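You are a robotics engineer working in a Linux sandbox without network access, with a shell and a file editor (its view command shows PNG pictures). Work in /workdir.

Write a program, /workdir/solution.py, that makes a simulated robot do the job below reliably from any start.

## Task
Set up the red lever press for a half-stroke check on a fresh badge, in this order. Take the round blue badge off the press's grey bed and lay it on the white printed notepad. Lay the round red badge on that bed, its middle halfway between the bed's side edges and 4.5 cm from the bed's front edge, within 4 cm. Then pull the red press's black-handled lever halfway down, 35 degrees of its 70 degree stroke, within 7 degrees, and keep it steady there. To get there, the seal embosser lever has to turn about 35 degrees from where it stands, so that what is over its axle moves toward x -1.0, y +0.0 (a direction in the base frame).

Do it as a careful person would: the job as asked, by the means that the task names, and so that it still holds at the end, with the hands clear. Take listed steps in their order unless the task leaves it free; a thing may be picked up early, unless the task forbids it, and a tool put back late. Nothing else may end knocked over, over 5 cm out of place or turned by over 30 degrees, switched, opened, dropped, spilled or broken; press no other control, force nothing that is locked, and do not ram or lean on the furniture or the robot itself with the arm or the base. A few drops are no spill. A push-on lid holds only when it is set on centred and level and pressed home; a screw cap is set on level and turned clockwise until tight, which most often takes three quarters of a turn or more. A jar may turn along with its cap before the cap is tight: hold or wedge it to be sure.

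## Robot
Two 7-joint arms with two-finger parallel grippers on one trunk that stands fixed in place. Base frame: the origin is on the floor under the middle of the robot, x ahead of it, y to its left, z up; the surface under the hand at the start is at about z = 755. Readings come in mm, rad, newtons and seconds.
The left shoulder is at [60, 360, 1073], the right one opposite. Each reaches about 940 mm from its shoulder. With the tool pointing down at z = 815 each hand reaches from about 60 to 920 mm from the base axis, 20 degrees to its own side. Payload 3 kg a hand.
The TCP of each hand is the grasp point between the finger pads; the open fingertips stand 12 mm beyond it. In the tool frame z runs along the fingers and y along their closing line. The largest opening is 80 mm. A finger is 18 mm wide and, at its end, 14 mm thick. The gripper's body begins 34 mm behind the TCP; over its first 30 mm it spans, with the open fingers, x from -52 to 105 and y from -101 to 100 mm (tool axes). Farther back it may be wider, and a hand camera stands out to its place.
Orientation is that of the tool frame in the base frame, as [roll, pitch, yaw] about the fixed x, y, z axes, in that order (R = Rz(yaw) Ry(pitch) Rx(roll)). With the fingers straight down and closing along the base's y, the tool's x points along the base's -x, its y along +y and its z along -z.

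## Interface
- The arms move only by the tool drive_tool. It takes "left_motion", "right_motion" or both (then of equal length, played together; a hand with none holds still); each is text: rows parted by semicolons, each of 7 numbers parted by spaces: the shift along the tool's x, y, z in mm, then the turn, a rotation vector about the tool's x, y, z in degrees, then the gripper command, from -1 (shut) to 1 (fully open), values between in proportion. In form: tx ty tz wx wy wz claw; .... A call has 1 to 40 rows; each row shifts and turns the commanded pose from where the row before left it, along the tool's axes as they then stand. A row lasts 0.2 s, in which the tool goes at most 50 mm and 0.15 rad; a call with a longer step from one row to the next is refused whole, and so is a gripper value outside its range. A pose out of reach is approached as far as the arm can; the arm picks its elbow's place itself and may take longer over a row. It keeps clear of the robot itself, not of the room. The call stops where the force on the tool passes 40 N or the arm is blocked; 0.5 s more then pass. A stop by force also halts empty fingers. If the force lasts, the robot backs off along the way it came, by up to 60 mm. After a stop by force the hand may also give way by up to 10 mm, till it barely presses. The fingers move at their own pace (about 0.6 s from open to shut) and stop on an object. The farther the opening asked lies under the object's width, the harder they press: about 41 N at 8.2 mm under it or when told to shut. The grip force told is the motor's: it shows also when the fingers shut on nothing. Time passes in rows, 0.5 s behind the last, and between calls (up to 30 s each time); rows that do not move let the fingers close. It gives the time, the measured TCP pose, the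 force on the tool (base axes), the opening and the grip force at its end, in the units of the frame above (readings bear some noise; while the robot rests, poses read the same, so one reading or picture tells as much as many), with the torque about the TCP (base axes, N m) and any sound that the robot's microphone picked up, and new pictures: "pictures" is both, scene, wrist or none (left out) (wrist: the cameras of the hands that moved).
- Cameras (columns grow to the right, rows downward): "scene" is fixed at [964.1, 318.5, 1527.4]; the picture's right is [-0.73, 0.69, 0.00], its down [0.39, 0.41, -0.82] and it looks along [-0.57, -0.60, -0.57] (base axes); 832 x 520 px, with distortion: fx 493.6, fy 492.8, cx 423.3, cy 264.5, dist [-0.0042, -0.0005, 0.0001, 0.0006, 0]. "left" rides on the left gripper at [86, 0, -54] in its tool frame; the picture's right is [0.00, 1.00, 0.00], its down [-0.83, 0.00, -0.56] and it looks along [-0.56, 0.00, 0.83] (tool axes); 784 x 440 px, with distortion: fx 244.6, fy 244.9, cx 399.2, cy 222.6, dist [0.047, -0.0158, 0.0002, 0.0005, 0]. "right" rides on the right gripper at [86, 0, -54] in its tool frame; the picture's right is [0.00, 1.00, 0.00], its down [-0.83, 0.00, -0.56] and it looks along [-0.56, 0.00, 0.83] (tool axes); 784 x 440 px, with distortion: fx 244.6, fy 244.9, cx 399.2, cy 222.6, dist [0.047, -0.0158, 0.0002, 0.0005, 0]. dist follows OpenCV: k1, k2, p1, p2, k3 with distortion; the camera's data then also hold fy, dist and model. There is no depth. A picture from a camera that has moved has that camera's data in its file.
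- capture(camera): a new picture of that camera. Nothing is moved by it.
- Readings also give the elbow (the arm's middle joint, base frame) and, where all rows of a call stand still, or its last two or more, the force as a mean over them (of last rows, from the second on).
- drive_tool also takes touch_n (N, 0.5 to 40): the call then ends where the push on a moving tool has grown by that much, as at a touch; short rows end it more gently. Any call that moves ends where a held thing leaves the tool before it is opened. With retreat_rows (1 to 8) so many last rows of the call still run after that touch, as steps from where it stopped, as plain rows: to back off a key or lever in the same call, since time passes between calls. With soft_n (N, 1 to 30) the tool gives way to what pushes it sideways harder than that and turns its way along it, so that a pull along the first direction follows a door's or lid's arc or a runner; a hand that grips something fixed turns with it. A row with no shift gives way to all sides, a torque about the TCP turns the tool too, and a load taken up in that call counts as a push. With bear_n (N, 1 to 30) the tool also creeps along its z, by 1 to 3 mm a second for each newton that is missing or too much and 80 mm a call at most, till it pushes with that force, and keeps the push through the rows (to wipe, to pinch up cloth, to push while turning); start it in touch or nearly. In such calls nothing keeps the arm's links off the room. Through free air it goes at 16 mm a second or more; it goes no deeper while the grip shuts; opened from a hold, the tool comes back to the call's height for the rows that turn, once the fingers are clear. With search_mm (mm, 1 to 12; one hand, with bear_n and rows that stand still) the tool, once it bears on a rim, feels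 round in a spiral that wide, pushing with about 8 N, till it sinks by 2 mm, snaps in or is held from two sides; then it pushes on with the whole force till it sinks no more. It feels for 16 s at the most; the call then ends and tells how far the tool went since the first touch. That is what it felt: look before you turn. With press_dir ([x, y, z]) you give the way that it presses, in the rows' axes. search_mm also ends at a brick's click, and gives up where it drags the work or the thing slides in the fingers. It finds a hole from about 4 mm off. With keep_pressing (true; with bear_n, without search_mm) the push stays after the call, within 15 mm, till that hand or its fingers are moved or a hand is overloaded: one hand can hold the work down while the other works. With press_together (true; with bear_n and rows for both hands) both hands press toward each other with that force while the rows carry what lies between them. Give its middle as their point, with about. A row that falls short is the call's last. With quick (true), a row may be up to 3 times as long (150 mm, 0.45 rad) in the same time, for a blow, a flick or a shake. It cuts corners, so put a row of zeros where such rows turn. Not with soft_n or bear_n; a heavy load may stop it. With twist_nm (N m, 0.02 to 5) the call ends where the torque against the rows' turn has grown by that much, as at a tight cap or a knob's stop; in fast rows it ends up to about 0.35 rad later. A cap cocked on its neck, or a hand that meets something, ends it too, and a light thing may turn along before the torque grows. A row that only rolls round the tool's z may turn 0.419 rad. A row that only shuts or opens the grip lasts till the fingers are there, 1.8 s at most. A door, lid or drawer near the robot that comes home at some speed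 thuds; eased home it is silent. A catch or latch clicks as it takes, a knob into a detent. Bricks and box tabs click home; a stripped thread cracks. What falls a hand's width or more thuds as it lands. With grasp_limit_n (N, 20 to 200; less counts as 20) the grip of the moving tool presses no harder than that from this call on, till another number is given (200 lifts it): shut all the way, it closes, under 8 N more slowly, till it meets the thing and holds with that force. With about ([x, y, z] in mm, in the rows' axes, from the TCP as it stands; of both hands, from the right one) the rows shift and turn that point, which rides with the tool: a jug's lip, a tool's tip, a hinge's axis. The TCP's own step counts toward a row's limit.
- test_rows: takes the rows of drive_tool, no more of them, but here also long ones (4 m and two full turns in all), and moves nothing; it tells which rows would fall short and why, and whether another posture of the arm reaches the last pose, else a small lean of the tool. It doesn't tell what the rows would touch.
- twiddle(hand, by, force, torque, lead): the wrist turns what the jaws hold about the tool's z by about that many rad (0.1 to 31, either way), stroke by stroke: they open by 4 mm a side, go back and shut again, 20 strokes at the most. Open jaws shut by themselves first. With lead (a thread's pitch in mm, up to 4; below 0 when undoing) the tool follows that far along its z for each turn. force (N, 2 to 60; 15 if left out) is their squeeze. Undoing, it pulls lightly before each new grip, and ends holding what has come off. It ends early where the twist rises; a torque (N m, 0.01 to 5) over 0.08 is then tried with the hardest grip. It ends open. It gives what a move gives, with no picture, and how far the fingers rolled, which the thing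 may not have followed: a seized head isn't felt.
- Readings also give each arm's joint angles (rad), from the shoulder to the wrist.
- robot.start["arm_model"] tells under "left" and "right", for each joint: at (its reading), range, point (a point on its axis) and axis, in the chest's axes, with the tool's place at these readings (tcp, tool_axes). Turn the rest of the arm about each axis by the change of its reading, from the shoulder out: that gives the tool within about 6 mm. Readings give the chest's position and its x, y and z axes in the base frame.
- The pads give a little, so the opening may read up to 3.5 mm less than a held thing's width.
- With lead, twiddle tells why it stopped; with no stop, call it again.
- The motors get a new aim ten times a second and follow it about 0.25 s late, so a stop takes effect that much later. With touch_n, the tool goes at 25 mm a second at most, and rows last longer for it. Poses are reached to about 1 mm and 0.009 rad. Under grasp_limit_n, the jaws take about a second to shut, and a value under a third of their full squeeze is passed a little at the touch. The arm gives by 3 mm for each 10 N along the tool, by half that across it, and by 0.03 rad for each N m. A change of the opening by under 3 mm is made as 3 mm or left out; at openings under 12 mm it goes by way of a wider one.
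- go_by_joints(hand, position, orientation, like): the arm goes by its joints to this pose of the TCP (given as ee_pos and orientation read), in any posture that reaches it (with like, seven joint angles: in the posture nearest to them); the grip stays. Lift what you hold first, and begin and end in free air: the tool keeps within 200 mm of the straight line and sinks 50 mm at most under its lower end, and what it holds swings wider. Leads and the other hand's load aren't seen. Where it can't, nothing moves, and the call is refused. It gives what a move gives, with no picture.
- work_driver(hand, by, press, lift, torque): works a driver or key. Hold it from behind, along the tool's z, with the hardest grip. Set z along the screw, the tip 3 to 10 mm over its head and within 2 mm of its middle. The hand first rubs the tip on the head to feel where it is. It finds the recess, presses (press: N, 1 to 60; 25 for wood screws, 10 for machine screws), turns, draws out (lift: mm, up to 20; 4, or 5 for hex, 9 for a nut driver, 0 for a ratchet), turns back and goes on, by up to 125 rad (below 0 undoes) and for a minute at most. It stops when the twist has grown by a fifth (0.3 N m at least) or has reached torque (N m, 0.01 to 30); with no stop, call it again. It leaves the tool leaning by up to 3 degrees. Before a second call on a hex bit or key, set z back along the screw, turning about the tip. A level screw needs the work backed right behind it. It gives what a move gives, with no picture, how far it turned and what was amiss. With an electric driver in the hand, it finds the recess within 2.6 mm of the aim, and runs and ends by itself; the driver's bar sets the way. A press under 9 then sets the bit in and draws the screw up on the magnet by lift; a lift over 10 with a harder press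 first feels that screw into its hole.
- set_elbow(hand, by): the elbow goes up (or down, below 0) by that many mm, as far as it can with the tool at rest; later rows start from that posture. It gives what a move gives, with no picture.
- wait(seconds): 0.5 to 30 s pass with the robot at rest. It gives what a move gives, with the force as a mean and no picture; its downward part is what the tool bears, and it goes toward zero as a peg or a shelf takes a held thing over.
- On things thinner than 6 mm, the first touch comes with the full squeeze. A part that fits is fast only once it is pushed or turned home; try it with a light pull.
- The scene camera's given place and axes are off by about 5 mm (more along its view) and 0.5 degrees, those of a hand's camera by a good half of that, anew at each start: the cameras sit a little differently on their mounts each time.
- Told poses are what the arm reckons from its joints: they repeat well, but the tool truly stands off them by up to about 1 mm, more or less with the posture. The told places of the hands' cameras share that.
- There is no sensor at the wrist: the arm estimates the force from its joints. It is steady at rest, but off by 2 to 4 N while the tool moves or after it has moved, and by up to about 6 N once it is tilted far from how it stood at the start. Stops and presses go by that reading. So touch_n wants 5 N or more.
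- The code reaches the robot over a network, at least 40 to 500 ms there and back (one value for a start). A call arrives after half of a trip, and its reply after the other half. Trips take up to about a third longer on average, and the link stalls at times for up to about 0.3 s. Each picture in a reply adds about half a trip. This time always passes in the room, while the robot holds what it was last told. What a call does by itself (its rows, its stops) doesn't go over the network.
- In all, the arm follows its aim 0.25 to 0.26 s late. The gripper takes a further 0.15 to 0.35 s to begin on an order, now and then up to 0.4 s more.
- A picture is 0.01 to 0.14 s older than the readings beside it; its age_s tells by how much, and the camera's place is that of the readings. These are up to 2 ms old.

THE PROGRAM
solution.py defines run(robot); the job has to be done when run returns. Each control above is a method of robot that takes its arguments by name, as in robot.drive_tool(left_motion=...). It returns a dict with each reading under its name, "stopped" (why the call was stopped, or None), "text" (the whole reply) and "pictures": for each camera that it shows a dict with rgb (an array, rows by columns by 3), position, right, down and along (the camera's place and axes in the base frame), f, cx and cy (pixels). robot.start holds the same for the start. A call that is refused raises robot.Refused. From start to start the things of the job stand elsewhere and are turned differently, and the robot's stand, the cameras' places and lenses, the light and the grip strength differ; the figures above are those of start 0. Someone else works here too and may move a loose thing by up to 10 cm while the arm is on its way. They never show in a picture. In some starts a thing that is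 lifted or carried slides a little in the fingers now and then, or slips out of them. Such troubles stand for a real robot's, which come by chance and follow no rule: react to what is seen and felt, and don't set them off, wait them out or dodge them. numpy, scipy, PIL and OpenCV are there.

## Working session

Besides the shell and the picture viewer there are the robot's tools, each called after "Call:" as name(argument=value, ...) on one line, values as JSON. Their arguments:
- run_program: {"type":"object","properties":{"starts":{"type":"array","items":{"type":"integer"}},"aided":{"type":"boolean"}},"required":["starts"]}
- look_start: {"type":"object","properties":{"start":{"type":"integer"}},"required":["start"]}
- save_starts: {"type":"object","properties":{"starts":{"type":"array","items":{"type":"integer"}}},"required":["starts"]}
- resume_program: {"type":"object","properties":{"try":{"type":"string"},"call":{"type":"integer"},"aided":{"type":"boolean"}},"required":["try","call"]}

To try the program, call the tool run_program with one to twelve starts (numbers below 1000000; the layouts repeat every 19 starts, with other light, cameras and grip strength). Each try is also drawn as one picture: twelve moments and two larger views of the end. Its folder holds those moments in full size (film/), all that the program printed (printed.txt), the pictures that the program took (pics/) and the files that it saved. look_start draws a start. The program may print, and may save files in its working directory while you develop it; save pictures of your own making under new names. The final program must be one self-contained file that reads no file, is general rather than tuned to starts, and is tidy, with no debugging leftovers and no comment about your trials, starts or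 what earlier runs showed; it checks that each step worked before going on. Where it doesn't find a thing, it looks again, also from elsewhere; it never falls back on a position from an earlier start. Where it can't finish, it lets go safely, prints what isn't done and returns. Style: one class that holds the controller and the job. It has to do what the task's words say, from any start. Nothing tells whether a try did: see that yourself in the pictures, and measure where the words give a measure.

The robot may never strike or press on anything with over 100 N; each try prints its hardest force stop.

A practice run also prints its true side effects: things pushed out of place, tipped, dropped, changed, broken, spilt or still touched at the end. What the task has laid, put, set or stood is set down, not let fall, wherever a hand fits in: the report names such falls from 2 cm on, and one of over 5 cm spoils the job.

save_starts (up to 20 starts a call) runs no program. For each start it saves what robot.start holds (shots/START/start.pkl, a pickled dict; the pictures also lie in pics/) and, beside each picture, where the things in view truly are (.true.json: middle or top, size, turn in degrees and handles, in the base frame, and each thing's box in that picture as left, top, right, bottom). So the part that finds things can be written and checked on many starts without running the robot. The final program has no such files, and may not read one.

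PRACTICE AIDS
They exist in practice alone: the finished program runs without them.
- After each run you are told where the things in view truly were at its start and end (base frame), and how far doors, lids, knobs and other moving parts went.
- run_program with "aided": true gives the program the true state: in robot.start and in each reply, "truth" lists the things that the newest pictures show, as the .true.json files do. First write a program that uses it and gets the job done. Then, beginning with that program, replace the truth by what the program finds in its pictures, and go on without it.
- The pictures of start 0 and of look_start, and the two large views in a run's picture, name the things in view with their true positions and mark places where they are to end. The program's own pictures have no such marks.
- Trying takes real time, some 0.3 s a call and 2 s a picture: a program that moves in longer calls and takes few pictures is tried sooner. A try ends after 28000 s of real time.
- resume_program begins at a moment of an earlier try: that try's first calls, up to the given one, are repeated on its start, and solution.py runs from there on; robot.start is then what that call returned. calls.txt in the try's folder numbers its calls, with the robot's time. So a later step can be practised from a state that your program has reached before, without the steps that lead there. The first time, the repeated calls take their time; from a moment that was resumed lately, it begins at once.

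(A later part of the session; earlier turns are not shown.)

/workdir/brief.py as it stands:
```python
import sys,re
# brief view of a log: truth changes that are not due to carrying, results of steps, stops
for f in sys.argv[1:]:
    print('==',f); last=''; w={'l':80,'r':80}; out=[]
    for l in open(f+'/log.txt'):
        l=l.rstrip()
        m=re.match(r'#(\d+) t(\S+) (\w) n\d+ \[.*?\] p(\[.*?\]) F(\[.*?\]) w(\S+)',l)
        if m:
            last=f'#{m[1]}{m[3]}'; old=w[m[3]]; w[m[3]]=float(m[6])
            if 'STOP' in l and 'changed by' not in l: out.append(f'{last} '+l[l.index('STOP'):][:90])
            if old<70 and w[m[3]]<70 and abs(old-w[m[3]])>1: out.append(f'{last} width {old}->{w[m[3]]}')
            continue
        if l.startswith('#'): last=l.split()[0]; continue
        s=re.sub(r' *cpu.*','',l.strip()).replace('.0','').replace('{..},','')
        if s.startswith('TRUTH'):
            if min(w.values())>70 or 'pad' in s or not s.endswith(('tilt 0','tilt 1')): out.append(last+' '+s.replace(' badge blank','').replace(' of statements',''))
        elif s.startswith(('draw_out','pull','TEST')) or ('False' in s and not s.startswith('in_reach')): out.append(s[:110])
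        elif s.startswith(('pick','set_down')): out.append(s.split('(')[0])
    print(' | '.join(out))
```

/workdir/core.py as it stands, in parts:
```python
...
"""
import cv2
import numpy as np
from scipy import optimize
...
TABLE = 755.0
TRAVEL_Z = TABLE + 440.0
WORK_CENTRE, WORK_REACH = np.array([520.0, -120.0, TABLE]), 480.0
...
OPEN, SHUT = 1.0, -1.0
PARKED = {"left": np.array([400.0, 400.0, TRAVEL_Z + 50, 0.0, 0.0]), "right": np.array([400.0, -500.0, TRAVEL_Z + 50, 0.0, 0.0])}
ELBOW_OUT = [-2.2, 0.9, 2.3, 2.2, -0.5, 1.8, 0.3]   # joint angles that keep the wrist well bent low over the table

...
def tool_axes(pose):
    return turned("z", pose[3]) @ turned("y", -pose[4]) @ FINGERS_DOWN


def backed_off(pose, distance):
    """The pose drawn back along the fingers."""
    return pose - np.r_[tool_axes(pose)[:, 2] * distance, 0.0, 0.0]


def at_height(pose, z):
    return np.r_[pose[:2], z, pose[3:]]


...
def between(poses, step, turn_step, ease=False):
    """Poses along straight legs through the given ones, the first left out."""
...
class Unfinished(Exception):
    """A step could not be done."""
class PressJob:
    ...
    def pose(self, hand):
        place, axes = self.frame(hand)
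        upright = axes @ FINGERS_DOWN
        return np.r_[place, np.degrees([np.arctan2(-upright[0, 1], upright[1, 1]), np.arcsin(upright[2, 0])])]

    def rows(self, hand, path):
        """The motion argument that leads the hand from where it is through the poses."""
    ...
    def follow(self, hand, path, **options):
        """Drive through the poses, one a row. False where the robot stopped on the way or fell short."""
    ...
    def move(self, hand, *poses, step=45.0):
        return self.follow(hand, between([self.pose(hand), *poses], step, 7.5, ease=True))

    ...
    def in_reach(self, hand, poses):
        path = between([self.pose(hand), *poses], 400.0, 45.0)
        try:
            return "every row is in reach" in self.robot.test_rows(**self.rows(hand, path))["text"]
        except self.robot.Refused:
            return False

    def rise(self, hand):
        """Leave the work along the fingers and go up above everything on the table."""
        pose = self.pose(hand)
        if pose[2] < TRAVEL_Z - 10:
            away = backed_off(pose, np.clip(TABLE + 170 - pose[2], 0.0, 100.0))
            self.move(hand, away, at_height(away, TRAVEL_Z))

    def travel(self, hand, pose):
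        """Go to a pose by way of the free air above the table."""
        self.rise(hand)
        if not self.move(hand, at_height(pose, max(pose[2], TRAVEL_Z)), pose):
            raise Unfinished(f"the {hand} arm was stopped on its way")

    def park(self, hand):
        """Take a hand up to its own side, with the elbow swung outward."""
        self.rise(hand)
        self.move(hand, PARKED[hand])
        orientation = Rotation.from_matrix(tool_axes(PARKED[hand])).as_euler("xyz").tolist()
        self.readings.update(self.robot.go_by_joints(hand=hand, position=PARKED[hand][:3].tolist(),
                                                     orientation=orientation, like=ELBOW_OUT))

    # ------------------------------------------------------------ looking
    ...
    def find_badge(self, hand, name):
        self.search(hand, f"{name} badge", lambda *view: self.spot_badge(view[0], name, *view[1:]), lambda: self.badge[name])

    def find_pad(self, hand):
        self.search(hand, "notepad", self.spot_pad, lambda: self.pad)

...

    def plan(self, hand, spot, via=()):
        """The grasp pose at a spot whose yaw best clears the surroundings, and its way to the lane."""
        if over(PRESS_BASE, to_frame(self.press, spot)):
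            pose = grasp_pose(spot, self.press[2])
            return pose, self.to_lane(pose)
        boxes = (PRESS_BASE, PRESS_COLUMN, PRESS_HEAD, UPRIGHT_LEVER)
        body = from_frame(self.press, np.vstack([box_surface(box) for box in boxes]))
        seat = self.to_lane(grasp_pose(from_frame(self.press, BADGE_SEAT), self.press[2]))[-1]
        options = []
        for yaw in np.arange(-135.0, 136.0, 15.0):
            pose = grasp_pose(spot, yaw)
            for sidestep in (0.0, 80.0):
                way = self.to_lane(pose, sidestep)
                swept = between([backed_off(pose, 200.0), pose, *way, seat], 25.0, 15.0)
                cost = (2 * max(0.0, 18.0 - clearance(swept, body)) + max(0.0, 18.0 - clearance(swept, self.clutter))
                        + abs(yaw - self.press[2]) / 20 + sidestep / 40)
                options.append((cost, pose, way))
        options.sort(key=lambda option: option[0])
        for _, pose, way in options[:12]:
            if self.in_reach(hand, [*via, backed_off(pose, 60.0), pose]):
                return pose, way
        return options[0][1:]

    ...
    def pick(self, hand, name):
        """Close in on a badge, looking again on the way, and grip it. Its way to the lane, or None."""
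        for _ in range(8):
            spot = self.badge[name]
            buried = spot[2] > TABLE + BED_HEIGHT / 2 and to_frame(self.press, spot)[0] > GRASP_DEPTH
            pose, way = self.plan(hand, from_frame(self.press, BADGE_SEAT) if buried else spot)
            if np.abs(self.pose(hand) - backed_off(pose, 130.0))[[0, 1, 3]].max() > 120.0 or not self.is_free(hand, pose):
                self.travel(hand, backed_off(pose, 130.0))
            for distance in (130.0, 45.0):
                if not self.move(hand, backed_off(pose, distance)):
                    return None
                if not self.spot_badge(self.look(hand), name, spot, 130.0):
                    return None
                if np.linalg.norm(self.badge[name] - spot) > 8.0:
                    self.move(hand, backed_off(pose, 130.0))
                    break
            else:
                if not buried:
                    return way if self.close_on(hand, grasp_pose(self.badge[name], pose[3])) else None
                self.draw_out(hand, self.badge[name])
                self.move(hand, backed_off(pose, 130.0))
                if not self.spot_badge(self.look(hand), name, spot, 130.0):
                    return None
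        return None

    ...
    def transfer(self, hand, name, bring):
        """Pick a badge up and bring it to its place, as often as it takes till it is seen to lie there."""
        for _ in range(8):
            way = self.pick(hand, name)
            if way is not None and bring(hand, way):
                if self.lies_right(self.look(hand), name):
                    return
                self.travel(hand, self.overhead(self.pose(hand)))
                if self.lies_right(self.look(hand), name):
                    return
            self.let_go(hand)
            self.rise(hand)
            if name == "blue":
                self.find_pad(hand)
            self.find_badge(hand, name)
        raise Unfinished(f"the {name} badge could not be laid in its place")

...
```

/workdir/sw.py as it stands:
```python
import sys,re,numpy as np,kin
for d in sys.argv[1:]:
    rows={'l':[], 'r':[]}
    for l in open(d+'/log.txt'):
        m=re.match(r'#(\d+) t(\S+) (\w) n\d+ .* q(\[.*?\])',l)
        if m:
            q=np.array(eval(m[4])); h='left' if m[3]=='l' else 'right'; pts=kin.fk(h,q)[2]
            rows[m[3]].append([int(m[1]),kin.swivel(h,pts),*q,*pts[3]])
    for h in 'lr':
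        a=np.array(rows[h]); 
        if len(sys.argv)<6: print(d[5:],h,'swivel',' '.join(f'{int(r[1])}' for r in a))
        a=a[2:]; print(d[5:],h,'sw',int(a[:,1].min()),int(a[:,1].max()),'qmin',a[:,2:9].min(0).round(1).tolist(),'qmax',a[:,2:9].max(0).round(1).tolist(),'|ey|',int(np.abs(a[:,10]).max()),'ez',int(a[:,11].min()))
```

```bash
cd /workdir && python3 - <<'E'
s=open('core.py').read()
def rep(a,b):
    global s
    assert s.count(a)==1,(s.count(a),a)
    s=s.replace(a,b)
rep('''PARKED = {"left": np.array([400.0, 400.0, TRAVEL_Z + 50, 0.0, 0.0]), "right": np.array([400.0, -500.0, TRAVEL_Z + 50, 0.0, 0.0])}
ELBOW_OUT = [-2.2, 0.9, 2.3, 2.2, -0.5, 1.8, 0.3]''','''ELBOW_OUT = [-1.5, 0.95, 1.85, 2.0, -0.85, 1.7, 0.6]''')
rep("TRAVEL_Z = TABLE + 440.0","TRAVEL_Z = TABLE + 450.0")
rep('''        """Take a hand up to its own side, with the elbow swung outward."""
        self.rise(hand)
        self.move(hand, PARKED[hand])
        orientation = Rotation.from_matrix(tool_axes(PARKED[hand])).as_euler("xyz").tolist()
        self.readings.update(self.robot.go_by_joints(hand=hand, position=PARKED[hand][:3].tolist(),
                                                     orientation=orientation, like=ELBOW_OUT))
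''','''        self.travel(hand, np.array([380.0, 340.0 if hand == "left" else -500.0, TRAVEL_Z + 40, 0.0, 0.0]))

    def swing_elbow_out(self, hand):
        """High in free air, change the arm's posture with the hand where it is."""
        with contextlib.suppress(self.robot.Refused):
            self.readings.update(self.robot.go_by_joints(hand=hand, position=self.readings[f"{hand}_ee_pos"],
                                                         orientation=self.readings[f"{hand}_orientation"], like=ELBOW_OUT))
''')
rep("import cv2\n","import contextlib\n\nimport cv2\n")
rep('''        if not self.move(hand, at_height(pose, max(pose[2], TRAVEL_Z)), pose):
            raise Unfinished(f"the {hand} arm was stopped on its way")
''','''        for _ in range(2):
            if self.move(hand, at_height(pose, max(pose[2], TRAVEL_Z)), pose):
                return
            self.rise(hand)
            if self.pose(hand)[2] > TRAVEL_Z - 15:
                self.swing_elbow_out(hand)
        raise Unfinished(f"the {hand} arm was stopped on its way")
''')
rep('''    def plan(self, hand, spot, via=()):
        """The grasp pose at a spot whose yaw best clears the surroundings, and its way to the lane."""
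''','''    def plan(self, hand, spot, via=None):
        """The grasp pose at a spot whose yaw best clears the surroundings, and its way to the lane.

        A hand that brings a badge comes by the poses in via; an empty one comes from above.
        """
''')
rep('''        for _, pose, way in options[:12]:
            if self.in_reach(hand, [*via, backed_off(pose, 60.0), pose]):
                return pose, way
''','''        for _, pose, way in options[:16]:
            above = backed_off(pose, 130.0)
            route = ([above, pose, *way, seat] if via is None
                     else [*via, *way[::-1], pose, above, at_height(above, TRAVEL_Z)])
            if self.in_reach(hand, route):
                return pose, way
''')
rep('''        for _ in range(8):
            way = self.pick(hand, name)
''','''        for _ in range(12):
            self.find_badge(hand, name)
            self.swing_elbow_out(hand)
            way = self.pick(hand, name)
''')
rep('''                self.find_pad(hand)
            self.find_badge(hand, name)
        raise''','''                self.find_pad(hand)
        raise''')
open('core.py','w').write(s)
E
cat core.py shim.py > solution.py
```

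```text
(no output)
```

Call:
run_program(starts=[20,22,30,23,15,18], aided=true)

```text
start 20: the program ran to its end; ended at 94 s after 65 calls; force stops 0; side effects: none; picture: runs/007_start20/film.png
truly, at the start (base frame, mm): blue badge blank middle [546.0, -200.0, 799.0], turned -90.0 degrees; pad of statements middle [449.0, -428.0, 758.0], turned 117.0 degrees; red badge blank middle [393.0, 44.0, 759.0], turned -126.0 degrees; seal embosser bed top [591.0, -200.0, 795.0], turned -90.0 degrees; seal embosser lever middle [650.0, -254.0, 1010.0], turned to 0.0 degrees (shut 0.0, open 70.0)
truly, at the end (base frame, mm): blue badge blank middle [446.0, -429.0, 765.0], turned -89.0 degrees; pad of statements middle [449.0, -428.0, 758.0], turned 117.0 degrees; red badge blank middle [393.0, 44.0, 759.0], turned -126.0 degrees; seal embosser bed top [591.0, -200.0, 795.0], turned -90.0 degrees; seal embosser lever middle [650.0, -254.0, 1010.0], turned to 0.0 degrees (shut 0.0, open 70.0); black fuser gear middle [450.0, -665.0, 817.0], turned -90.0 degrees; old mains adapter middle [450.0, -665.0, 784.0], turned -90.0 degrees; black binder clip middle [550.0, -665.0, 820.0], turned -30.0 degrees; old mains adapter middle [550.0, -665.0, 784.0], turned -90.0 degrees; pickup roller middle [450.0, -740.0, 827.0], turned -60.0 degrees; seal embosser ram middle [630.0, -200.0, 837.0], slid to -1.0 (shut -1.0, open 31.0); old mains adapter middle [450.0, -740.0, 784.0], turned -90.0 degrees; red flowered tin middle [550.0, -705.0, 797.0], turned -90.0 degrees; seal embosser middle [620.0, -200.0, 838.0], turned -90.0 degrees; black binder clip middle [650.0, -665.0, 820.0], turned 30.0 degrees; white drive gear middle [550.0, -740.0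, 817.0], turned 0.0 degrees
truly, parts that move: seal embosser lever turns from 0 (shut) to 70 (open) degrees: 0 at the start, 0 to 0 on the way, 0 at the end; badge press lever turns from 0 (shut) to 70 (open) degrees: 0 at the start, 0 to 0 on the way, 0 at the end; seal embosser ram slides from -1 (shut) to 31 (open) mm: -1 at the start, -1 to -1 on the way, -1 at the end; badge press ram slides from -1 (shut) to 31 (open) mm: -1 at the start, -1 to -1 on the way, -1 at the end; cream cabinet top drawer key turns from 0 (shut) to 90 (open) degrees: -0 at the start, -0 to -0 on the way, -0 at the end; cream cabinet top drawer slides from 0 (shut) to 285 (open) mm: 0 at the start, 0 to 0 on the way, 0 at the end
Stopped: the right arm was stopped on its way. Not done: lay the blue badge on the notepad; lay the red badge on the bed; set the lever to half stroke.

start 22: the program ran to its end; ended at 161 s after 87 calls; force stops 0; side effects: none; picture: runs/007_start22/film.png
truly, at the start (base frame, mm): blue badge blank middle [496.0, -150.0, 799.0], turned -90.0 degrees; pad of statements middle [441.0, -440.0, 758.0], turned -30.0 degrees; red badge blank middle [364.0, 213.0, 759.0], turned 153.0 degrees; seal embosser bed top [541.0, -150.0, 795.0], turned -90.0 degrees; seal embosser lever middle [600.0, -204.0, 1010.0], turned to 0.0 degrees (shut 0.0, open 70.0); badge press lever middle [720.0, -354.0, 1013.0], turned to 0.0 degrees (shut 0.0, open 70.0)
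truly, at the end (base frame, mm): blue badge blank middle [443.0, -440.0, 765.0], turned -135.0 degrees; pad of statements middle [441.0, -440.0, 758.0], turned -30.0 degrees; red badge blank middle [501.0, -150.0, 799.0], turned 137.0 degrees; seal embosser bed top [541.0, -150.0, 795.0], turned -90.0 degrees; seal embosser lever middle [528.0, -204.0, 987.0], turned to 35.2 degrees (shut 0.0, open 70.0); badge press lever middle [720.0, -354.0, 1013.0], turned to 0.0 degrees (shut 0.0, open 70.0)
truly, parts that move: seal embosser lever turns from 0 (shut) to 70 (open) degrees: 0 at the start, 0 to 35.2 on the way, 35.2 at the end; badge press lever turns from 0 (shut) to 70 (open) degrees: 0 at the start, 0 to 0 on the way, 0 at the end; seal embosser ram slides from -1 (shut) to 31 (open) mm: -1 at the start, -1 to 14.1 on the way, 14.1 at the end; badge press ram slides from -1 (shut) to 31 (open) mm: -1 at the start, -1 to -1 on the way, -1 at the end; cream cabinet top drawer key turns from 0 (shut) to 90 (open) degrees: -0 at the start, -0 to -0 on the way, -0 at the end; cream cabinet top drawer slides from 0 (shut) to 285 (open) mm: 0 at the start, 0 to 0 on the way, 0 at the end
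Done: blue badge on the notepad, red badge on the bed, lever at half stroke.

start 30: the program ran to its end; ended at 190 s after 110 calls; force stops 0; side effects: none; picture: runs/007_start30/film.png
truly, at the start (base frame, mm): blue badge blank middle [446.0, -150.0, 799.0], turned -90.0 degrees; pad of statements middle [392.0, -444.0, 758.0], turned -40.0 degrees; red badge blank middle [328.0, -95.0, 759.0], turned 29.0 degrees; seal embosser bed top [491.0, -150.0, 795.0], turned -90.0 degrees; seal embosser lever middle [550.0, -204.0, 1010.0], turned to 0.0 degrees (shut 0.0, open 70.0); badge press lever middle [670.0, -354.0, 1013.0], turned to 0.0 degrees (shut 0.0, open 70.0); seal embosser ram middle [530.0, -150.0, 837.0], slid to -1.0 (shut -1.0, open 31.0)
truly, at the end (base frame, mm): blue badge blank middle [388.0, -446.0, 765.0], turned 135.0 degrees; pad of statements middle [392.0, -444.0, 758.0], turned -40.0 degrees; red badge blank middle [449.0, -150.0, 799.0], turned 27.0 degrees; seal embosser bed top [491.0, -150.0, 795.0], turned -90.0 degrees; seal embosser lever middle [476.0, -204.0, 986.0], turned to 36.3 degrees (shut 0.0, open 70.0); badge press lever middle [670.0, -354.0, 1013.0], turned to 0.0 degrees (shut 0.0, open 70.0)
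truly, parts that move: seal embosser lever turns from 0 (shut) to 70 (open) degrees: 0 at the start, 0 to 36.3 on the way, 36.3 at the end; badge press lever turns from 0 (shut) to 70 (open) degrees: 0 at the start, 0 to 0 on the way, 0 at the end; seal embosser ram slides from -1 (shut) to 31 (open) mm: -1 at the start, -1 to 14.6 on the way, 14.6 at the end; badge press ram slides from -1 (shut) to 31 (open) mm: -1 at the start, -1 to -1 on the way, -1 at the end; cream cabinet top drawer key turns from 0 (shut) to 90 (open) degrees: -0 at the start, -0 to -0 on the way, -0 at the end; cream cabinet top drawer slides from 0 (shut) to 285 (open) mm: 0 at the start, 0 to 0 on the way, 0 at the end; cream cabinet middle drawer slides from 0 (shut) to 285 (open) mm: 0 at the start, 0 to 0 on the way, 0 at the end
Done: blue badge on the notepad, red badge on the bed, lever at half stroke.

start 23: the program ran to its end; ended at 155 s after 86 calls; force stops 0; side effects: none; picture: runs/007_start23/film.png
truly, at the start (base frame, mm): blue badge blank middle [596.0, -150.0, 799.0], turned -90.0 degrees; pad of statements middle [604.0, -465.0, 758.0], turned 5.0 degrees; red badge blank middle [531.0, 89.0, 759.0], turned -146.0 degrees; seal embosser bed top [641.0, -150.0, 795.0], turned -90.0 degrees; seal embosser lever middle [700.0, -204.0, 1010.0], turned to 0.0 degrees (shut 0.0, open 70.0)
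truly, at the end (base frame, mm): blue badge blank middle [603.0, -464.0, 765.0], turned -151.0 degrees; pad of statements middle [604.0, -465.0, 758.0], turned 5.0 degrees; red badge blank middle [598.0, -150.0, 799.0], turned -146.0 degrees; seal embosser bed top [641.0, -150.0, 795.0], turned -90.0 degrees; seal embosser lever middle [626.0, -204.0, 986.0], turned to 36.3 degrees (shut 0.0, open 70.0); badge press lever middle [820.0, -354.0, 1013.0], turned to 0.0 degrees (shut 0.0, open 70.0)
truly, parts that move: seal embosser lever turns from 0 (shut) to 70 (open) degrees: 0 at the start, 0 to 36.3 on the way, 36.3 at the end; badge press lever turns from 0 (shut) to 70 (open) degrees: 0 at the start, 0 to 0 on the way, 0 at the end; seal embosser ram slides from -1 (shut) to 31 (open) mm: -1 at the start, -1 to 14.6 on the way, 14.6 at the end; badge press ram slides from -1 (shut) to 31 (open) mm: -1 at the start, -1 to -1 on the way, -1 at the end; cream cabinet top drawer key turns from 0 (shut) to 90 (open) degrees: -0 at the start, -0 to -0 on the way, -0 at the end; cream cabinet top drawer slides from 0 (shut) to 285 (open) mm: 0 at the start, 0 to 0 on the way, 0 at the end
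Done: blue badge on the notepad, red badge on the bed, lever at half stroke.

start 15: the program ran to its end; ended at 155 s after 87 calls; force stops 1, the hardest at 40 N; side effects: none; picture: runs/007_start15/film.png
truly, at the start (base frame, mm): blue badge blank middle [446.0, -150.0, 799.0], turned -90.0 degrees; pad of statements middle [462.0, -417.0, 758.0], turned 168.0 degrees; red badge blank middle [645.0, -11.0, 759.0], turned -11.0 degrees; seal embosser bed top [491.0, -150.0, 795.0], turned -90.0 degrees; seal embosser lever middle [550.0, -204.0, 1010.0], turned to 0.0 degrees (shut 0.0, open 70.0); badge press lever middle [670.0, -354.0, 1013.0], turned to 0.0 degrees (shut 0.0, open 70.0)
truly, at the end (base frame, mm): blue badge blank middle [461.0, -417.0, 765.0], turned -90.0 degrees; pad of statements middle [462.0, -417.0, 758.0], turned 168.0 degrees; red badge blank middle [443.0, -148.0, 799.0], turned 79.0 degrees; seal embosser bed top [491.0, -150.0, 795.0], turned -90.0 degrees; seal embosser lever middle [476.0, -204.0, 986.0], turned to 36.1 degrees (shut 0.0, open 70.0); badge press lever middle [670.0, -354.0, 1013.0], turned to 0.0 degrees (shut 0.0, open 70.0)
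truly, parts that move: seal embosser lever turns from 0 (shut) to 70 (open) degrees: 0 at the start, 0 to 36.1 on the way, 36.1 at the end; badge press lever turns from 0 (shut) to 70 (open) degrees: 0 at the start, 0 to 0 on the way, 0 at the end; seal embosser ram slides from -1 (shut) to 31 (open) mm: -1 at the start, -1 to 14.5 on the way, 14.5 at the end; badge press ram slides from -1 (shut) to 31 (open) mm: -1 at the start, -1 to -1 on the way, -1 at the end; cream cabinet top drawer key turns from 0 (shut) to 90 (open) degrees: -0 at the start, -0 to -0 on the way, -0 at the end; cream cabinet top drawer slides from 0 (shut) to 285 (open) mm: 0 at the start, 0 to 0 on the way, 0 at the end
Done: blue badge on the notepad, red badge on the bed, lever at half stroke.

start 18: the program ran to its end; ended at 154 s after 86 calls; force stops 0; side effects: none; picture: runs/007_start18/film.png
truly, at the start (base frame, mm): blue badge blank middle [546.0, -150.0, 799.0], turned -90.0 degrees; pad of statements middle [485.0, -451.0, 758.0], turned 8.0 degrees; red badge blank middle [629.0, -14.0, 759.0], turned -86.0 degrees; seal embosser bed top [591.0, -150.0, 795.0], turned -90.0 degrees; seal embosser lever middle [650.0, -204.0, 1010.0], turned to 0.0 degrees (shut 0.0, open 70.0)
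truly, at the end (base frame, mm): blue badge blank middle [484.0, -453.0, 765.0], turned -144.0 degrees; pad of statements middle [485.0, -451.0, 758.0], turned 8.0 degrees; red badge blank middle [550.0, -151.0, 799.0], turned -26.0 degrees; seal embosser bed top [591.0, -150.0, 795.0], turned -90.0 degrees; seal embosser lever middle [578.0, -204.0, 987.0], turned to 35.3 degrees (shut 0.0, open 70.0); badge press lever middle [770.0, -354.0, 1013.0], turned to 0.0 degrees (shut 0.0, open 70.0)
truly, parts that move: seal embosser lever turns from 0 (shut) to 70 (open) degrees: 0 at the start, 0 to 35.3 on the way, 35.3 at the end; badge press lever turns from 0 (shut) to 70 (open) degrees: 0 at the start, 0 to 0 on the way, 0 at the end; seal embosser ram slides from -1 (shut) to 31 (open) mm: -1 at the start, -1 to 14.1 on the way, 14.1 at the end; badge press ram slides from -1 (shut) to 31 (open) mm: -1 at the start, -1 to -1 on the way, -1 at the end; cream cabinet top drawer key turns from 0 (shut) to 90 (open) degrees: -0 at the start, -0 to -0 on the way, -0 at the end; cream cabinet top drawer slides from 0 (shut) to 285 (open) mm: 0 at the start, 0 to 0 on the way, 0 at the end
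Done: blue badge on the notepad, red badge on the bed, lever at half stroke.
```

```bash
cd /workdir && python3 sw.py runs/007_*; python3 brief.py runs/007_* | sed 's/#1l TRUTH[^|]*| //g'
```

```text
007_start15 l sw 0 38 qmin [-0.4, -0.8, -0.2, 0.5, -0.7, 0.5, -0.8] qmax [0.8, 1.1, 1.0, 2.3, 0.1, 2.0, 1.6] |ey| 436 ez 1169
007_start15 r sw -18 66 qmin [-2.4, -0.7, -0.1, 1.7, -1.9, 0.0, -1.0] qmax [0.2, 1.1, 2.7, 2.9, 0.2, 2.1, 1.7] |ey| 612 ez 1274
007_start18 l sw 0 96 qmin [-1.5, 0.3, 0.0, 0.8, -1.4, 0.8, 0.2] qmax [0.5, 1.4, 2.5, 2.2, 0.1, 2.1, 1.6] |ey| 649 ez 1116
007_start18 r sw -16 46 qmin [-1.4, -0.7, -0.4, 1.4, -1.6, 0.3, -1.4] qmax [0.6, 0.8, 1.8, 2.8, 0.1, 1.8, 2.1] |ey| 540 ez 1263
== runs/007_start15
#29r STOP stopped in row 11 (right hand): the force on the tool passed its limit at 40 N (the r | pick | set_down | pick | set_down | pull(right,-0.75) -> True
== runs/007_start18
pick | set_down | pick | #68l TRUTH red [550, -151, 799] tilt 0 | set_down | pull(right,-0.25) -> True
== runs/007_start20
#25r TRUTH blue [576, -199, 799] tilt 0 | #26 TRUTH blue [606, -198, 799] tilt 0 | #27r TRUTH blue [614, -198, 799] tilt 0 | #38r TRUTH blue [544, -198, 799] tilt 0 | #39r TRUTH blue [543, -198, 799] tilt 0 | draw_out(right,[616.7, -196.8, 795]) -> None | pick | set_down
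== runs/007_start22
pick | #38r TRUTH blue [443, -440, 765] tilt 0 | set_down | TEST left hand would fall short: row 1, 2, 3 (row 1: the arm would meet the robot's body; short by 33 mm and 0 | pick | set_down | pull(right,0.25) -> True
== runs/007_start23
pick | set_down | pick | set_down | pull(right,-0.50) -> True
== runs/007_start30
pick | TEST right hand would fall short: row 9, 10 (row 9: the arm would meet the robot's body; short by 85 mm and 0  | TEST right hand would fall short: row 8 (row 8: joint 7 at its end (1 is at the shoulder); short by 40 mm and  | TEST right hand would fall short: row 4, 5, 6, 7, 8, 9, 10 (row 4: joint 7 at its end (1 is at the shoulder);  | TEST right hand would fall short: row 5, 6, 7, 8, 9, 10 (row 5: joint 7 at its end (1 is at the shoulder); sho | TEST right hand would fall short: row 8, 9 (row 8: joint 4 at its end (1 is at the shoulder); short by 39 mm a | TEST right hand would fall short: row 4, 5, 6, 7, 8, 9, 10 (row 4: the arm would meet the robot's body; short  | TEST right hand would fall short: row 4, 5, 6, 7, 8, 9, 10 (row 4: the arm would meet the robot's body; short  | TEST right hand would fall short: row 8, 9 (row 8: joint 4 at its end (1 is at the shoulder); short by 52 mm a | set_down | pick | #73l STOP stopped in row 14 (left hand): the held thing left the tool; the commanded pose is no | #73l width 56.2->1.9 | pick | set_down | pull(right,-1.25) -> True
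Traceback (most recent call last):
  File "/workdir/sw.py", line 12, in <module>
    a=a[2:]; print(d[5:],h,'sw',int(a[:,1].min()),int(a[:,1].max()),'qmin',a[:,2:9].min(0).round(1).tolist(),'qmax',a[:,2:9].max(0).round(1).tolist(),'|ey|',int(np.abs(a[:,10]).max()),'ez',int(a[:,11].min()))
                                    ~~~~~~~~~~^^
    return umr_minimum(a, axis, None, out, keepdims, initial, where)
ValueError: zero-size array to reduction operation minimum which has no identity
```

```bash
cd /workdir; ls runs | tail -8; grep "^#.* r n" runs/007_start20/log.txt | sed 's/F\[[^]]*\]//; s/STOP.*/STOP/' | cut -c1-150 | sed -n '7,50p'; grep "TEST" runs/007_start20/log.txt | cut -c1-250
```

```text
006_start1
006_start2
007_start15
007_start18
007_start20
007_start22
007_start23
007_start30
#17 t22.4 r n4 [] p[363.9, -425.4, 1204.4]  w80.0 q[-0.06, -0.65, -0.09, 2.3, -0.08, 1.69, -0.13] 
#20 t26.5 r n11 [] p[531.0, -201.7, 1204.4]  w80.0 q[0.09, -0.07, 0.2, 1.78, 0.07, 1.64, 0.28] 
#22 t30.4 r n0 ['joints'] p[531.1, -201.8, 1204.5]  w80.0 q[-1.13, 0.7, 1.88, 1.74, -0.52, 1.79, 0.8] 
#23 t33.1 r n10 [] p[509.0, -199.6, 934.1]  w80.0 q[-1.31, 0.71, 1.62, 2.52, -1.25, 0.82, 1.22] 
#25 t34.7 r n3 [] p[530.0, -200.9, 851.7]  w80.0 q[-1.02, 0.76, 1.25, 2.42, -1.47, 0.72, 1.34] 
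#27 t36.3 r n3 [] p[508.9, -200.0, 935.7]  w80.0 q[-1.32, 0.69, 1.63, 2.52, -1.24, 0.79, 1.21] 
#28 t37.2 r n1 [] p[511.9, -200.2, 934.6]  w80.0 q[-1.3, 0.69, 1.62, 2.51, -1.23, 0.8, 1.21] 
#30 t38.5 r n1 [] p[511.9, -199.3, 933.9]  w80.0 q[-1.31, 0.68, 1.61, 2.51, -1.24, 0.79, 1.21] 
#31 t39.4 r n1 [] p[511.8, -199.8, 935.1]  w80.0 q[-1.3, 0.68, 1.62, 2.51, -1.23, 0.8, 1.2] 
#33 t41.0 r n3 [] p[533.3, -199.3, 852.1]  w80.0 q[-1.0, 0.74, 1.24, 2.41, -1.45, 0.71, 1.33] 
#35 t44.0 r n10 [] p[569.7, -141.9, 826.1]  w80.0 q[-0.82, 0.98, 1.18, 2.37, -2.28, 0.97, 1.93] 
#36 t46.3 r n8 ['touch_n'] p[600.4, -143.6, 823.6]  w80.0 q[-0.79, 1.01, 1.16, 2.27, -2.27, 0.93, 1.88] 
#37 t48.8 r n11 ['touch_n'] p[599.7, -142.5, 818.5]  w80.0 q[-0.78, 1.02, 1.14, 2.27, -2.28, 0.93, 1.88] STOP
#38 t53.3 r n19 ['bear_n', 'press_dir'] p[528.9, -142.4, 818.0]  w80.0 q[-0.83, 0.94, 1.19, 2.47, -2.31, 1.0, 2.01] 
#39 t55.4 r n7 [] p[502.9, -143.8, 884.5]  w80.0 q[-1.05, 0.98, 1.46, 2.6, -2.17, 1.09, 1.89] 
#40 t57.3 r n6 [] p[512.7, -199.4, 935.0]  w80.0 q[-1.27, 1.05, 1.65, 2.49, -1.45, 1.12, 1.27] 
#42 t58.5 r n1 [] p[509.2, -197.4, 934.9]  w80.0 q[-1.27, 1.05, 1.65, 2.5, -1.45, 1.12, 1.29] 
#44 t60.2 r n3 [] p[530.4, -197.9, 851.3]  w80.0 q[-1.11, 1.09, 1.39, 2.42, -1.64, 1.02, 1.34] 
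#46 t62.6 r n7 ['touch_n'] p[540.5, -197.3, 821.0]  w80.0 q[-1.05, 1.11, 1.3, 2.37, -1.72, 0.99, 1.37] 
#47 t63.5 r n1 [] p[543.6, -197.4, 819.8]  w80.0 q[-1.04, 1.12, 1.29, 2.36, -1.71, 0.99, 1.37] 
#48 t66.9 r n21 ['touch_n'] p[542.9, -197.1, 809.9]  w80.0 q[-1.03, 1.13, 1.27, 2.35, -1.74, 0.99, 1.38] STOP
#49 t67.8 r n1 [] p[543.2, -198.3, 811.0]  w80.0 q[-1.04, 1.13, 1.27, 2.36, -1.75, 0.99, 1.39] 
#50 t69.8 r n1 [] p[543.1, -198.2, 811.0]  w56.4 q[-1.04, 1.13, 1.27, 2.36, -1.75, 0.99, 1.39] 
#52 t75.2 r n21 [] p[445.9, -428.8, 821.4]  w56.4 q[-1.87, 0.95, 1.31, 2.7, -1.76, 0.73, 0.9] 
#54 t76.5 r n1 [] p[444.7, -427.8, 820.5]  w56.4 q[-1.87, 0.95, 1.31, 2.71, -1.77, 0.73, 0.92] 
#55 t78.8 r n8 ['touch_n'] p[444.7, -428.6, 782.8]  w56.4 q[-1.77, 1.0, 1.17, 2.66, -1.9, 0.72, 0.98] 
#56 t81.7 r n16 ['touch_n'] p[445.9, -429.1, 776.9]  w56.4 q[-1.76, 1.02, 1.15, 2.65, -1.93, 0.73, 0.98] STOP
#57 t83.0 r n1 [] p[445.9, -429.1, 776.9]  w80.0 q[-1.76, 1.02, 1.15, 2.65, -1.93, 0.73, 0.98] 
#58 t87.0 r n7 [] p[411.1, -428.3, 902.2]  w80.0 q[1.07, 0.19, -1.5, 2.54, -2.41, -0.44, 2.09] 
#60 t88.8 r n11 [] p[405.0, -429.2, 941.2]  w80.0 q[1.46, 0.28, -1.92, 2.54, -2.38, -0.57, 2.07] 
#61 t89.7 r n12 [] p[404.4, -430.7, 941.9]  w80.0 q[1.46, 0.29, -1.93, 2.54, -2.38, -0.57, 2.07] 
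#62 t90.8 r n10 [] p[404.7, -430.5, 943.9]  w80.0 q[1.49, 0.29, -1.96, 2.55, -2.37, -0.58, 2.05] 
#63 t91.7 r n12 [] p[403.4, -430.7, 944.7]  w80.0 q[1.52, 0.27, -1.99, 2.55, -2.4, -0.57, 2.08] 
#64 t93.1 r n10 [] p[403.9, -430.9, 947.5]  w80.0 q[1.54, 0.28, -2.01, 2.55, -2.39, -0.58, 2.06] 
#65 t94.2 r n10 [] p[403.6, -431.2, 949.7]  w80.0 q[1.57, 0.27, -2.04, 2.54, -2.42, -0.57, 2.09] 
```

```bash
cd /workdir && grep -h "joints" runs/007_*/log.txt | sed 's/F\[[^]]*\]//' | cut -c1-140; sed -n '/^#2[4-9] /p' runs/007_start15/log.txt | cut -c1-330
```

```text
#22 t28.5 r n0 ['joints'] p[430.0, -149.1, 1203.8]  w80.1 q[-1.3, 0.73, 2.15, 2.0, -0.42, 1.72, 1.0] 
#54 t74.9 l n0 ['joints'] p[627.3, -13.2, 1204.1]  w80.1 q[0.32, 0.84, 0.68, 0.52, -0.37, 2.04, 0.7] 
#22 t28.8 r n0 ['joints'] p[529.0, -152.1, 1203.6]  w80.0 q[-1.0, 0.65, 1.81, 1.7, -0.48, 1.76, 0.85] 
#54 t77.6 l n0 ['joints'] p[611.0, -14.9, 1204.6]  w80.0 q[0.04, 0.87, 1.25, 0.79, -0.69, 2.0, 0.88] 
#22 t30.4 r n0 ['joints'] p[531.1, -201.8, 1204.5]  w80.0 q[-1.13, 0.7, 1.88, 1.74, -0.52, 1.79, 0.8] 
#22 t30.9 r n0 ['joints'] p[485.3, -152.6, 1203.6]  w79.9 q[-1.16, 0.68, 1.97, 1.84, -0.45, 1.74, 0.91] 
#54 t82.0 l n0 ['joints'] p[350.7, 209.4, 1204.3]  w79.9 q[-1.5, 0.99, 2.38, 2.24, -0.44, 1.81, 1.1] 
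#22 t29.9 r n0 ['joints'] p[579.0, -150.1, 1205.0]  w80.0 q[-0.78, 0.63, 1.58, 1.49, -0.49, 1.8, 0.77] 
#54 t79.6 l n0 ['joints'] p[517.8, 88.2, 1203.7]  w80.0 q[-0.82, 0.59, 1.7, 1.64, -0.42, 1.72, 0.92] 
#22 t31.0 r n0 ['joints'] p[428.5, -153.4, 1204.8]  w79.9 q[-1.31, 0.74, 2.16, 2.0, -0.42, 1.72, 0.99] 
#62 t90.3 l n0 ['joints'] p[312.8, -95.3, 1205.5]  w79.9 q[-0.75, 0.24, 1.88, 1.78, -0.04, 1.52, 1.15] 
#79 t117.2 l n0 ['joints'] p[412.1, -150.8, 1205.2]  w79.9 q[-1.51, -0.46, 2.15, 1.28, 0.51, 1.75, 0.72] 
#24 capture right
#25 t32.4 r n3 [] p[431.5, -149.9, 852.1] F[-0.6, 0.6, -0.3] w80.1 q[-0.94, 0.46, 1.31, 2.63, -1.42, 0.52, 1.59] 
#26 capture right
#27 t34.6 r n7 ['touch_n'] p[440.0, -149.8, 820.4] F[-1.0, 0.4, -1.1] w80.1 q[-0.79, 0.56, 1.13, 2.57, -1.56, 0.55, 1.68] 
#28 t35.4 r n1 [] p[443.4, -149.1, 818.9] F[-2.1, -0.2, 0.4] w80.1 q[-0.78, 0.57, 1.12, 2.56, -1.56, 0.56, 1.68] 
#29 t38.1 r n20 ['touch_n'] p[443.1, -149.6, 809.5] F[-0.1, 1.2, 0.3] w80.1 q[-0.75, 0.6, 1.08, 2.55, -1.6, 0.56, 1.7] STOP stopped in row 11 (right hand): the force on the tool passed its limit at 40 N (the readings are from after th
```

```bash
cd /workdir && cat core.py > solution.py && cat >> solution.py <<'E'

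def run(robot):
    j=PressJob(robot); h='right'
    p=j.pose(h); print(p.round(1), robot.start['right_joint angles'])
    def t(name,poses,step):
        path=between([p,*poses],step,7.5,ease=True)
        print(name,robot.test_rows(**j.rows(h,path))['text'][:400])
    t('back',[backed_off(p,130)],30.)
    t('back+up',[backed_off(p,130),at_height(backed_off(p,130),1205)],45.)
    up=p+[0,0,130,0,-15]
    t('up',[up,at_height(up,1205)],45.)
    path=between([p,backed_off(p,130)],30.,7.5,ease=True)
    for k in path:
        r=robot.drive_tool(**j.rows(h,[k])); j.readings.update(r); print(r['clock'],r['right_ee_pos'],np.round(r['right_joint angles'],2).tolist())
    print(r['text'][:900])
E
```

```text
(no output)
```

Call:
resume_program(try="007_start20", call=57)

```text
start 20: the program ran to its end; ended at 90 s after 10 calls; force stops 0; side effects: none; picture: runs/008_start20/film.png
truly, at the start (base frame, mm): blue badge blank middle [546.0, -200.0, 799.0], turned -90.0 degrees; pad of statements middle [449.0, -428.0, 758.0], turned 117.0 degrees; red badge blank middle [393.0, 44.0, 759.0], turned -126.0 degrees; seal embosser bed top [591.0, -200.0, 795.0], turned -90.0 degrees; seal embosser lever middle [650.0, -254.0, 1010.0], turned to 0.0 degrees (shut 0.0, open 70.0)
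truly, at the end (base frame, mm): blue badge blank middle [446.0, -429.0, 765.0], turned -89.0 degrees; pad of statements middle [449.0, -428.0, 758.0], turned 117.0 degrees; red badge blank middle [393.0, 44.0, 759.0], turned -126.0 degrees; seal embosser bed top [591.0, -200.0, 795.0], turned -90.0 degrees; seal embosser lever middle [650.0, -254.0, 1010.0], turned to 0.0 degrees (shut 0.0, open 70.0); black fuser gear middle [450.0, -665.0, 817.0], turned -90.0 degrees; old mains adapter middle [450.0, -665.0, 784.0], turned -90.0 degrees; black binder clip middle [550.0, -665.0, 820.0], turned -30.0 degrees; old mains adapter middle [550.0, -665.0, 784.0], turned -90.0 degrees; seal embosser ram middle [630.0, -200.0, 837.0], slid to -1.0 (shut -1.0, open 31.0); pickup roller middle [450.0, -740.0, 827.0], turned -60.0 degrees; red flowered tin middle [550.0, -705.0, 797.0], turned -90.0 degrees; seal embosser middle [620.0, -200.0, 838.0], turned -90.0 degrees; old mains adapter middle [450.0, -740.0, 784.0], turned -90.0 degrees; black binder clip middle [650.0, -665.0, 820.0], turned 30.0 degrees; old mains adapter middle [650.0, -665.0, 784.0], turned -90.0 degrees
truly, parts that move: seal embosser lever turns from 0 (shut) to 70 (open) degrees: 0 at the start, 0 to 0 on the way, 0 at the end; badge press lever turns from 0 (shut) to 70 (open) degrees: 0 at the start, 0 to 0 on the way, 0 at the end; badge press ram slides from -1 (shut) to 31 (open) mm: -1 at the start, -1 to -1 on the way, -1 at the end; cream cabinet top drawer key turns from 0 (shut) to 90 (open) degrees: -0 at the start, -0 to -0 on the way, -0 at the end; cream cabinet top drawer slides from 0 (shut) to 285 (open) mm: 0 at the start, 0 to 0 on the way, 0 at the end; seal embosser ram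 slides from -1 (shut) to 31 (open) mm: -1 at the start, -1 to -1 on the way, -1 at the end
[ 4.458e+02 -4.290e+02  7.769e+02  2.000e-01  1.500e+01] [-1.763, 1.025, 1.15, 2.649, -1.929, 0.733, 0.984]
back every row is in reach
back+up every row is in reach
up every row is in reach
84.4 [443.0, -428.8, 782.9] [-1.78, 1.01, 1.17, 2.66, -1.91, 0.73, 0.98]
85.3 [439.5, -429.4, 801.8] [-1.83, 0.96, 1.24, 2.7, -1.84, 0.72, 0.95]
86.2 [433.0, -428.6, 826.6] [-1.92, 0.91, 1.34, 2.75, -1.75, 0.7, 0.9]
87.1 [424.5, -430.2, 853.2] [-2.04, 0.89, 1.47, 2.8, -1.65, 0.71, 0.83]
88.0 [423.2, -429.1, 861.6] [-2.07, 0.89, 1.51, 2.81, -1.61, 0.72, 0.81]
88.9 [423.3, -429.2, 861.4] [-2.07, 0.89, 1.51, 2.81, -1.61, 0.72, 0.81]
89.8 [423.3, -429.2, 861.4] [-2.07, 0.89, 1.51, 2.81, -1.61, 0.72, 0.81]
clock: 89.8
left_ee_pos: [380.2, 340.0, 1244.9]
left_orientation: [3.14, 0.0, -3.14]
left_force: [-1.0, -1.7, -0.7]
left_wrist_torque: [0.08, -0.24, -0.05]
left_gripper_width: 80.0
left_finger_force: 0.0
left_joint angles: [0.443, -0.763, -0.243, 2.281, -0.168, 1.607, 0.262]
left_elbow: [-76.0, 447.1, 1357.0]
right_ee_pos: [423.3, -429.2, 861.4]
right_orientation: [-3.14, 0.262, -3.137]
right_force: [0.1, -0.5, -1.6]
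right_wrist_torque: [0.0, -0.01, 0.04]
right_gripper_width: 80.0
right_finger_force: 0.1
right_joint angles: [-2.073, 0.892, 1.506, 2.812, -1.613, 0.719, 0.808]
right_elbow: [12.1, -617.9, 1266.9]
right hand out of reach, approached as far as the arm can: row 1 (row 1: the arm would meet the robot's body; short by 43.0 mm and 0.0 rad)
right joints allow a turn about the tool's z of: [1.222, -4.363]
chest position: [0.1, 0.0, 1073.0]
chest axes: [[1.0, 0.0, 0.0], [0.0, 1.0, 0
```

```bash
cd /workdir && cat core.py > solution.py && cat >> solution.py <<'E'

def run(robot):
    j=PressJob(robot); h='right'
    p=j.pose(h)
    def rep(tag):
        r=j.readings; print(tag,r['clock'],r['right_ee_pos'][2],r['right_force'],(r['stopped'] or '')[30:75])
    for step,n in ((1.0,4),(2.5,3),(0.5,2)):
        for i in range(n):
            j.follow(h,between([j.pose(h),at_height(p,p[2]-20)],step,2.),touch_n=6.); rep(f'step{step}')
            if 'limit' in (j.readings['stopped'] or ''): print(j.readings['stopped'])
            j.move(h,at_height(p,p[2]-0.3*i),step=10.)
    z=p[2]-7
    for k in range(7):
        j.follow(h,[at_height(p,z-1.2*k)]*3); rep(f'aim {z-1.2*k:.1f}')
    j.move(h,p)
E
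```

```text
(no output)
```

Call:
resume_program(try="007_start15", call=28)

```text
start 15: the program ran to its end; ended at 80 s after 26 calls; force stops 3, the hardest at 42 N; side effects: none; picture: runs/009_start15/film.png
truly, at the start (base frame, mm): blue badge blank middle [446.0, -150.0, 799.0], turned -90.0 degrees; pad of statements middle [462.0, -417.0, 758.0], turned 168.0 degrees; red badge blank middle [645.0, -11.0, 759.0], turned -11.0 degrees; seal embosser bed top [491.0, -150.0, 795.0], turned -90.0 degrees; seal embosser lever middle [550.0, -204.0, 1010.0], turned to 0.0 degrees (shut 0.0, open 70.0); badge press lever middle [670.0, -354.0, 1013.0], turned to 0.0 degrees (shut 0.0, open 70.0)
truly, at the end (base frame, mm): blue badge blank middle [446.0, -150.0, 799.0], turned -90.0 degrees; pad of statements middle [462.0, -417.0, 758.0], turned 168.0 degrees; red badge blank middle [645.0, -11.0, 759.0], turned -11.0 degrees; seal embosser bed top [491.0, -150.0, 795.0], turned -90.0 degrees; seal embosser lever middle [550.0, -204.0, 1010.0], turned to 0.0 degrees (shut 0.0, open 70.0); seal embosser ram middle [530.0, -150.0, 837.0], slid to -1.0 (shut -1.0, open 31.0); seal embosser middle [520.0, -150.0, 838.0], turned -90.0 degrees; badge press ram middle [650.0, -290.0, 840.0], slid to -1.0 (shut -1.0, open 31.0); badge press middle [670.0, -290.0, 839.0], turned -90.0 degrees; red membership book middle [585.0, 115.0, 757.0], turned -90.0 degrees; paid stamp middle [710.0, 80.0, 794.0], turned -90.0 degrees; badge press lever middle [670.0, -354.0, 1013.0], turned to 0.0 degrees (shut 0.0, open 70.0); pad of order forms middle [825.0, -183.0, 909.0], turned -90.0 degrees; black glue gun middle [680.0, -500.0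, 788.0], turned -82.0 degrees; green document wallet middle [858.0, -183.0, 916.0], turned -90.0 degrees; blue gel pen middle [830.0, -353.0, 828.0], turned 89.0 degrees
truly, parts that move: seal embosser lever turns from 0 (shut) to 70 (open) degrees: 0 at the start, 0 to 0 on the way, 0 at the end; badge press lever turns from 0 (shut) to 70 (open) degrees: 0 at the start, 0 to 0 on the way, 0 at the end; badge press ram slides from -1 (shut) to 31 (open) mm: -1 at the start, -1 to -1 on the way, -1 at the end; cream cabinet top drawer key turns from 0 (shut) to 90 (open) degrees: -0 at the start, -0 to -0 on the way, -0 at the end; seal embosser ram slides from -1 (shut) to 31 (open) mm: -1 at the start, -1 to -1 on the way, -1 at the end
step1.0 38.1 809.3 [-0.1, 1.2, 0.3] : the force on the tool passed its limit at 4
stopped in row 11 (right hand): the force on the tool passed its limit at 40 N (the readings are from after the stop); the commanded pose is now the measured one
step1.0 42.0 809.0 [0.7, 0.0, -1.5] : the force on the tool changed by as much as
step1.0 46.2 809.3 [0.7, 0.0, 0.8] : the force on the tool changed by as much as
step1.0 50.1 809.3 [-0.7, 0.7, 0.8] : the force on the tool changed by as much as
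step2.5 52.8 809.6 [-1.2, 0.5, 0.5]  the force on the tool changed by as much as 
step2.5 55.4 809.4 [-0.5, -0.4, 0.3]  the force on the tool changed by as much as 
step2.5 58.0 809.1 [-0.1, -0.1, -1.1]  the force on the tool passed its limit at 40
stopped in row 6 (right hand): the force on the tool passed its limit at 40 N (the readings are from after the stop); the commanded pose is now the measured one
step0.5 64.1 809.4 [0.7, 0.4, -1.0] : the force on the tool changed by as much as
step0.5 70.3 809.2 [-1.6, -2.6, 2.0] : the force on the tool changed by as much as
aim 811.7 72.4 811.1 [0.8, -0.4, -0.6] 
aim 810.5 73.6 811.1 [0.8, -0.5, -0.6] 
aim 809.3 74.8 809.3 [0.7, -0.6, -0.6] 
aim 808.1 75.9 809.2 [0.6, -0.8, 2.6] 
aim 806.9 77.1 809.2 [-2.1, -3.3, 9.5] 
aim 805.7 78.3 809.2 [-0.6, -4.2, 22.1] 
aim 804.5 79.4 809.5 [0.6, -1.3, -0.8]  the force on the tool passed its limit at 42
```

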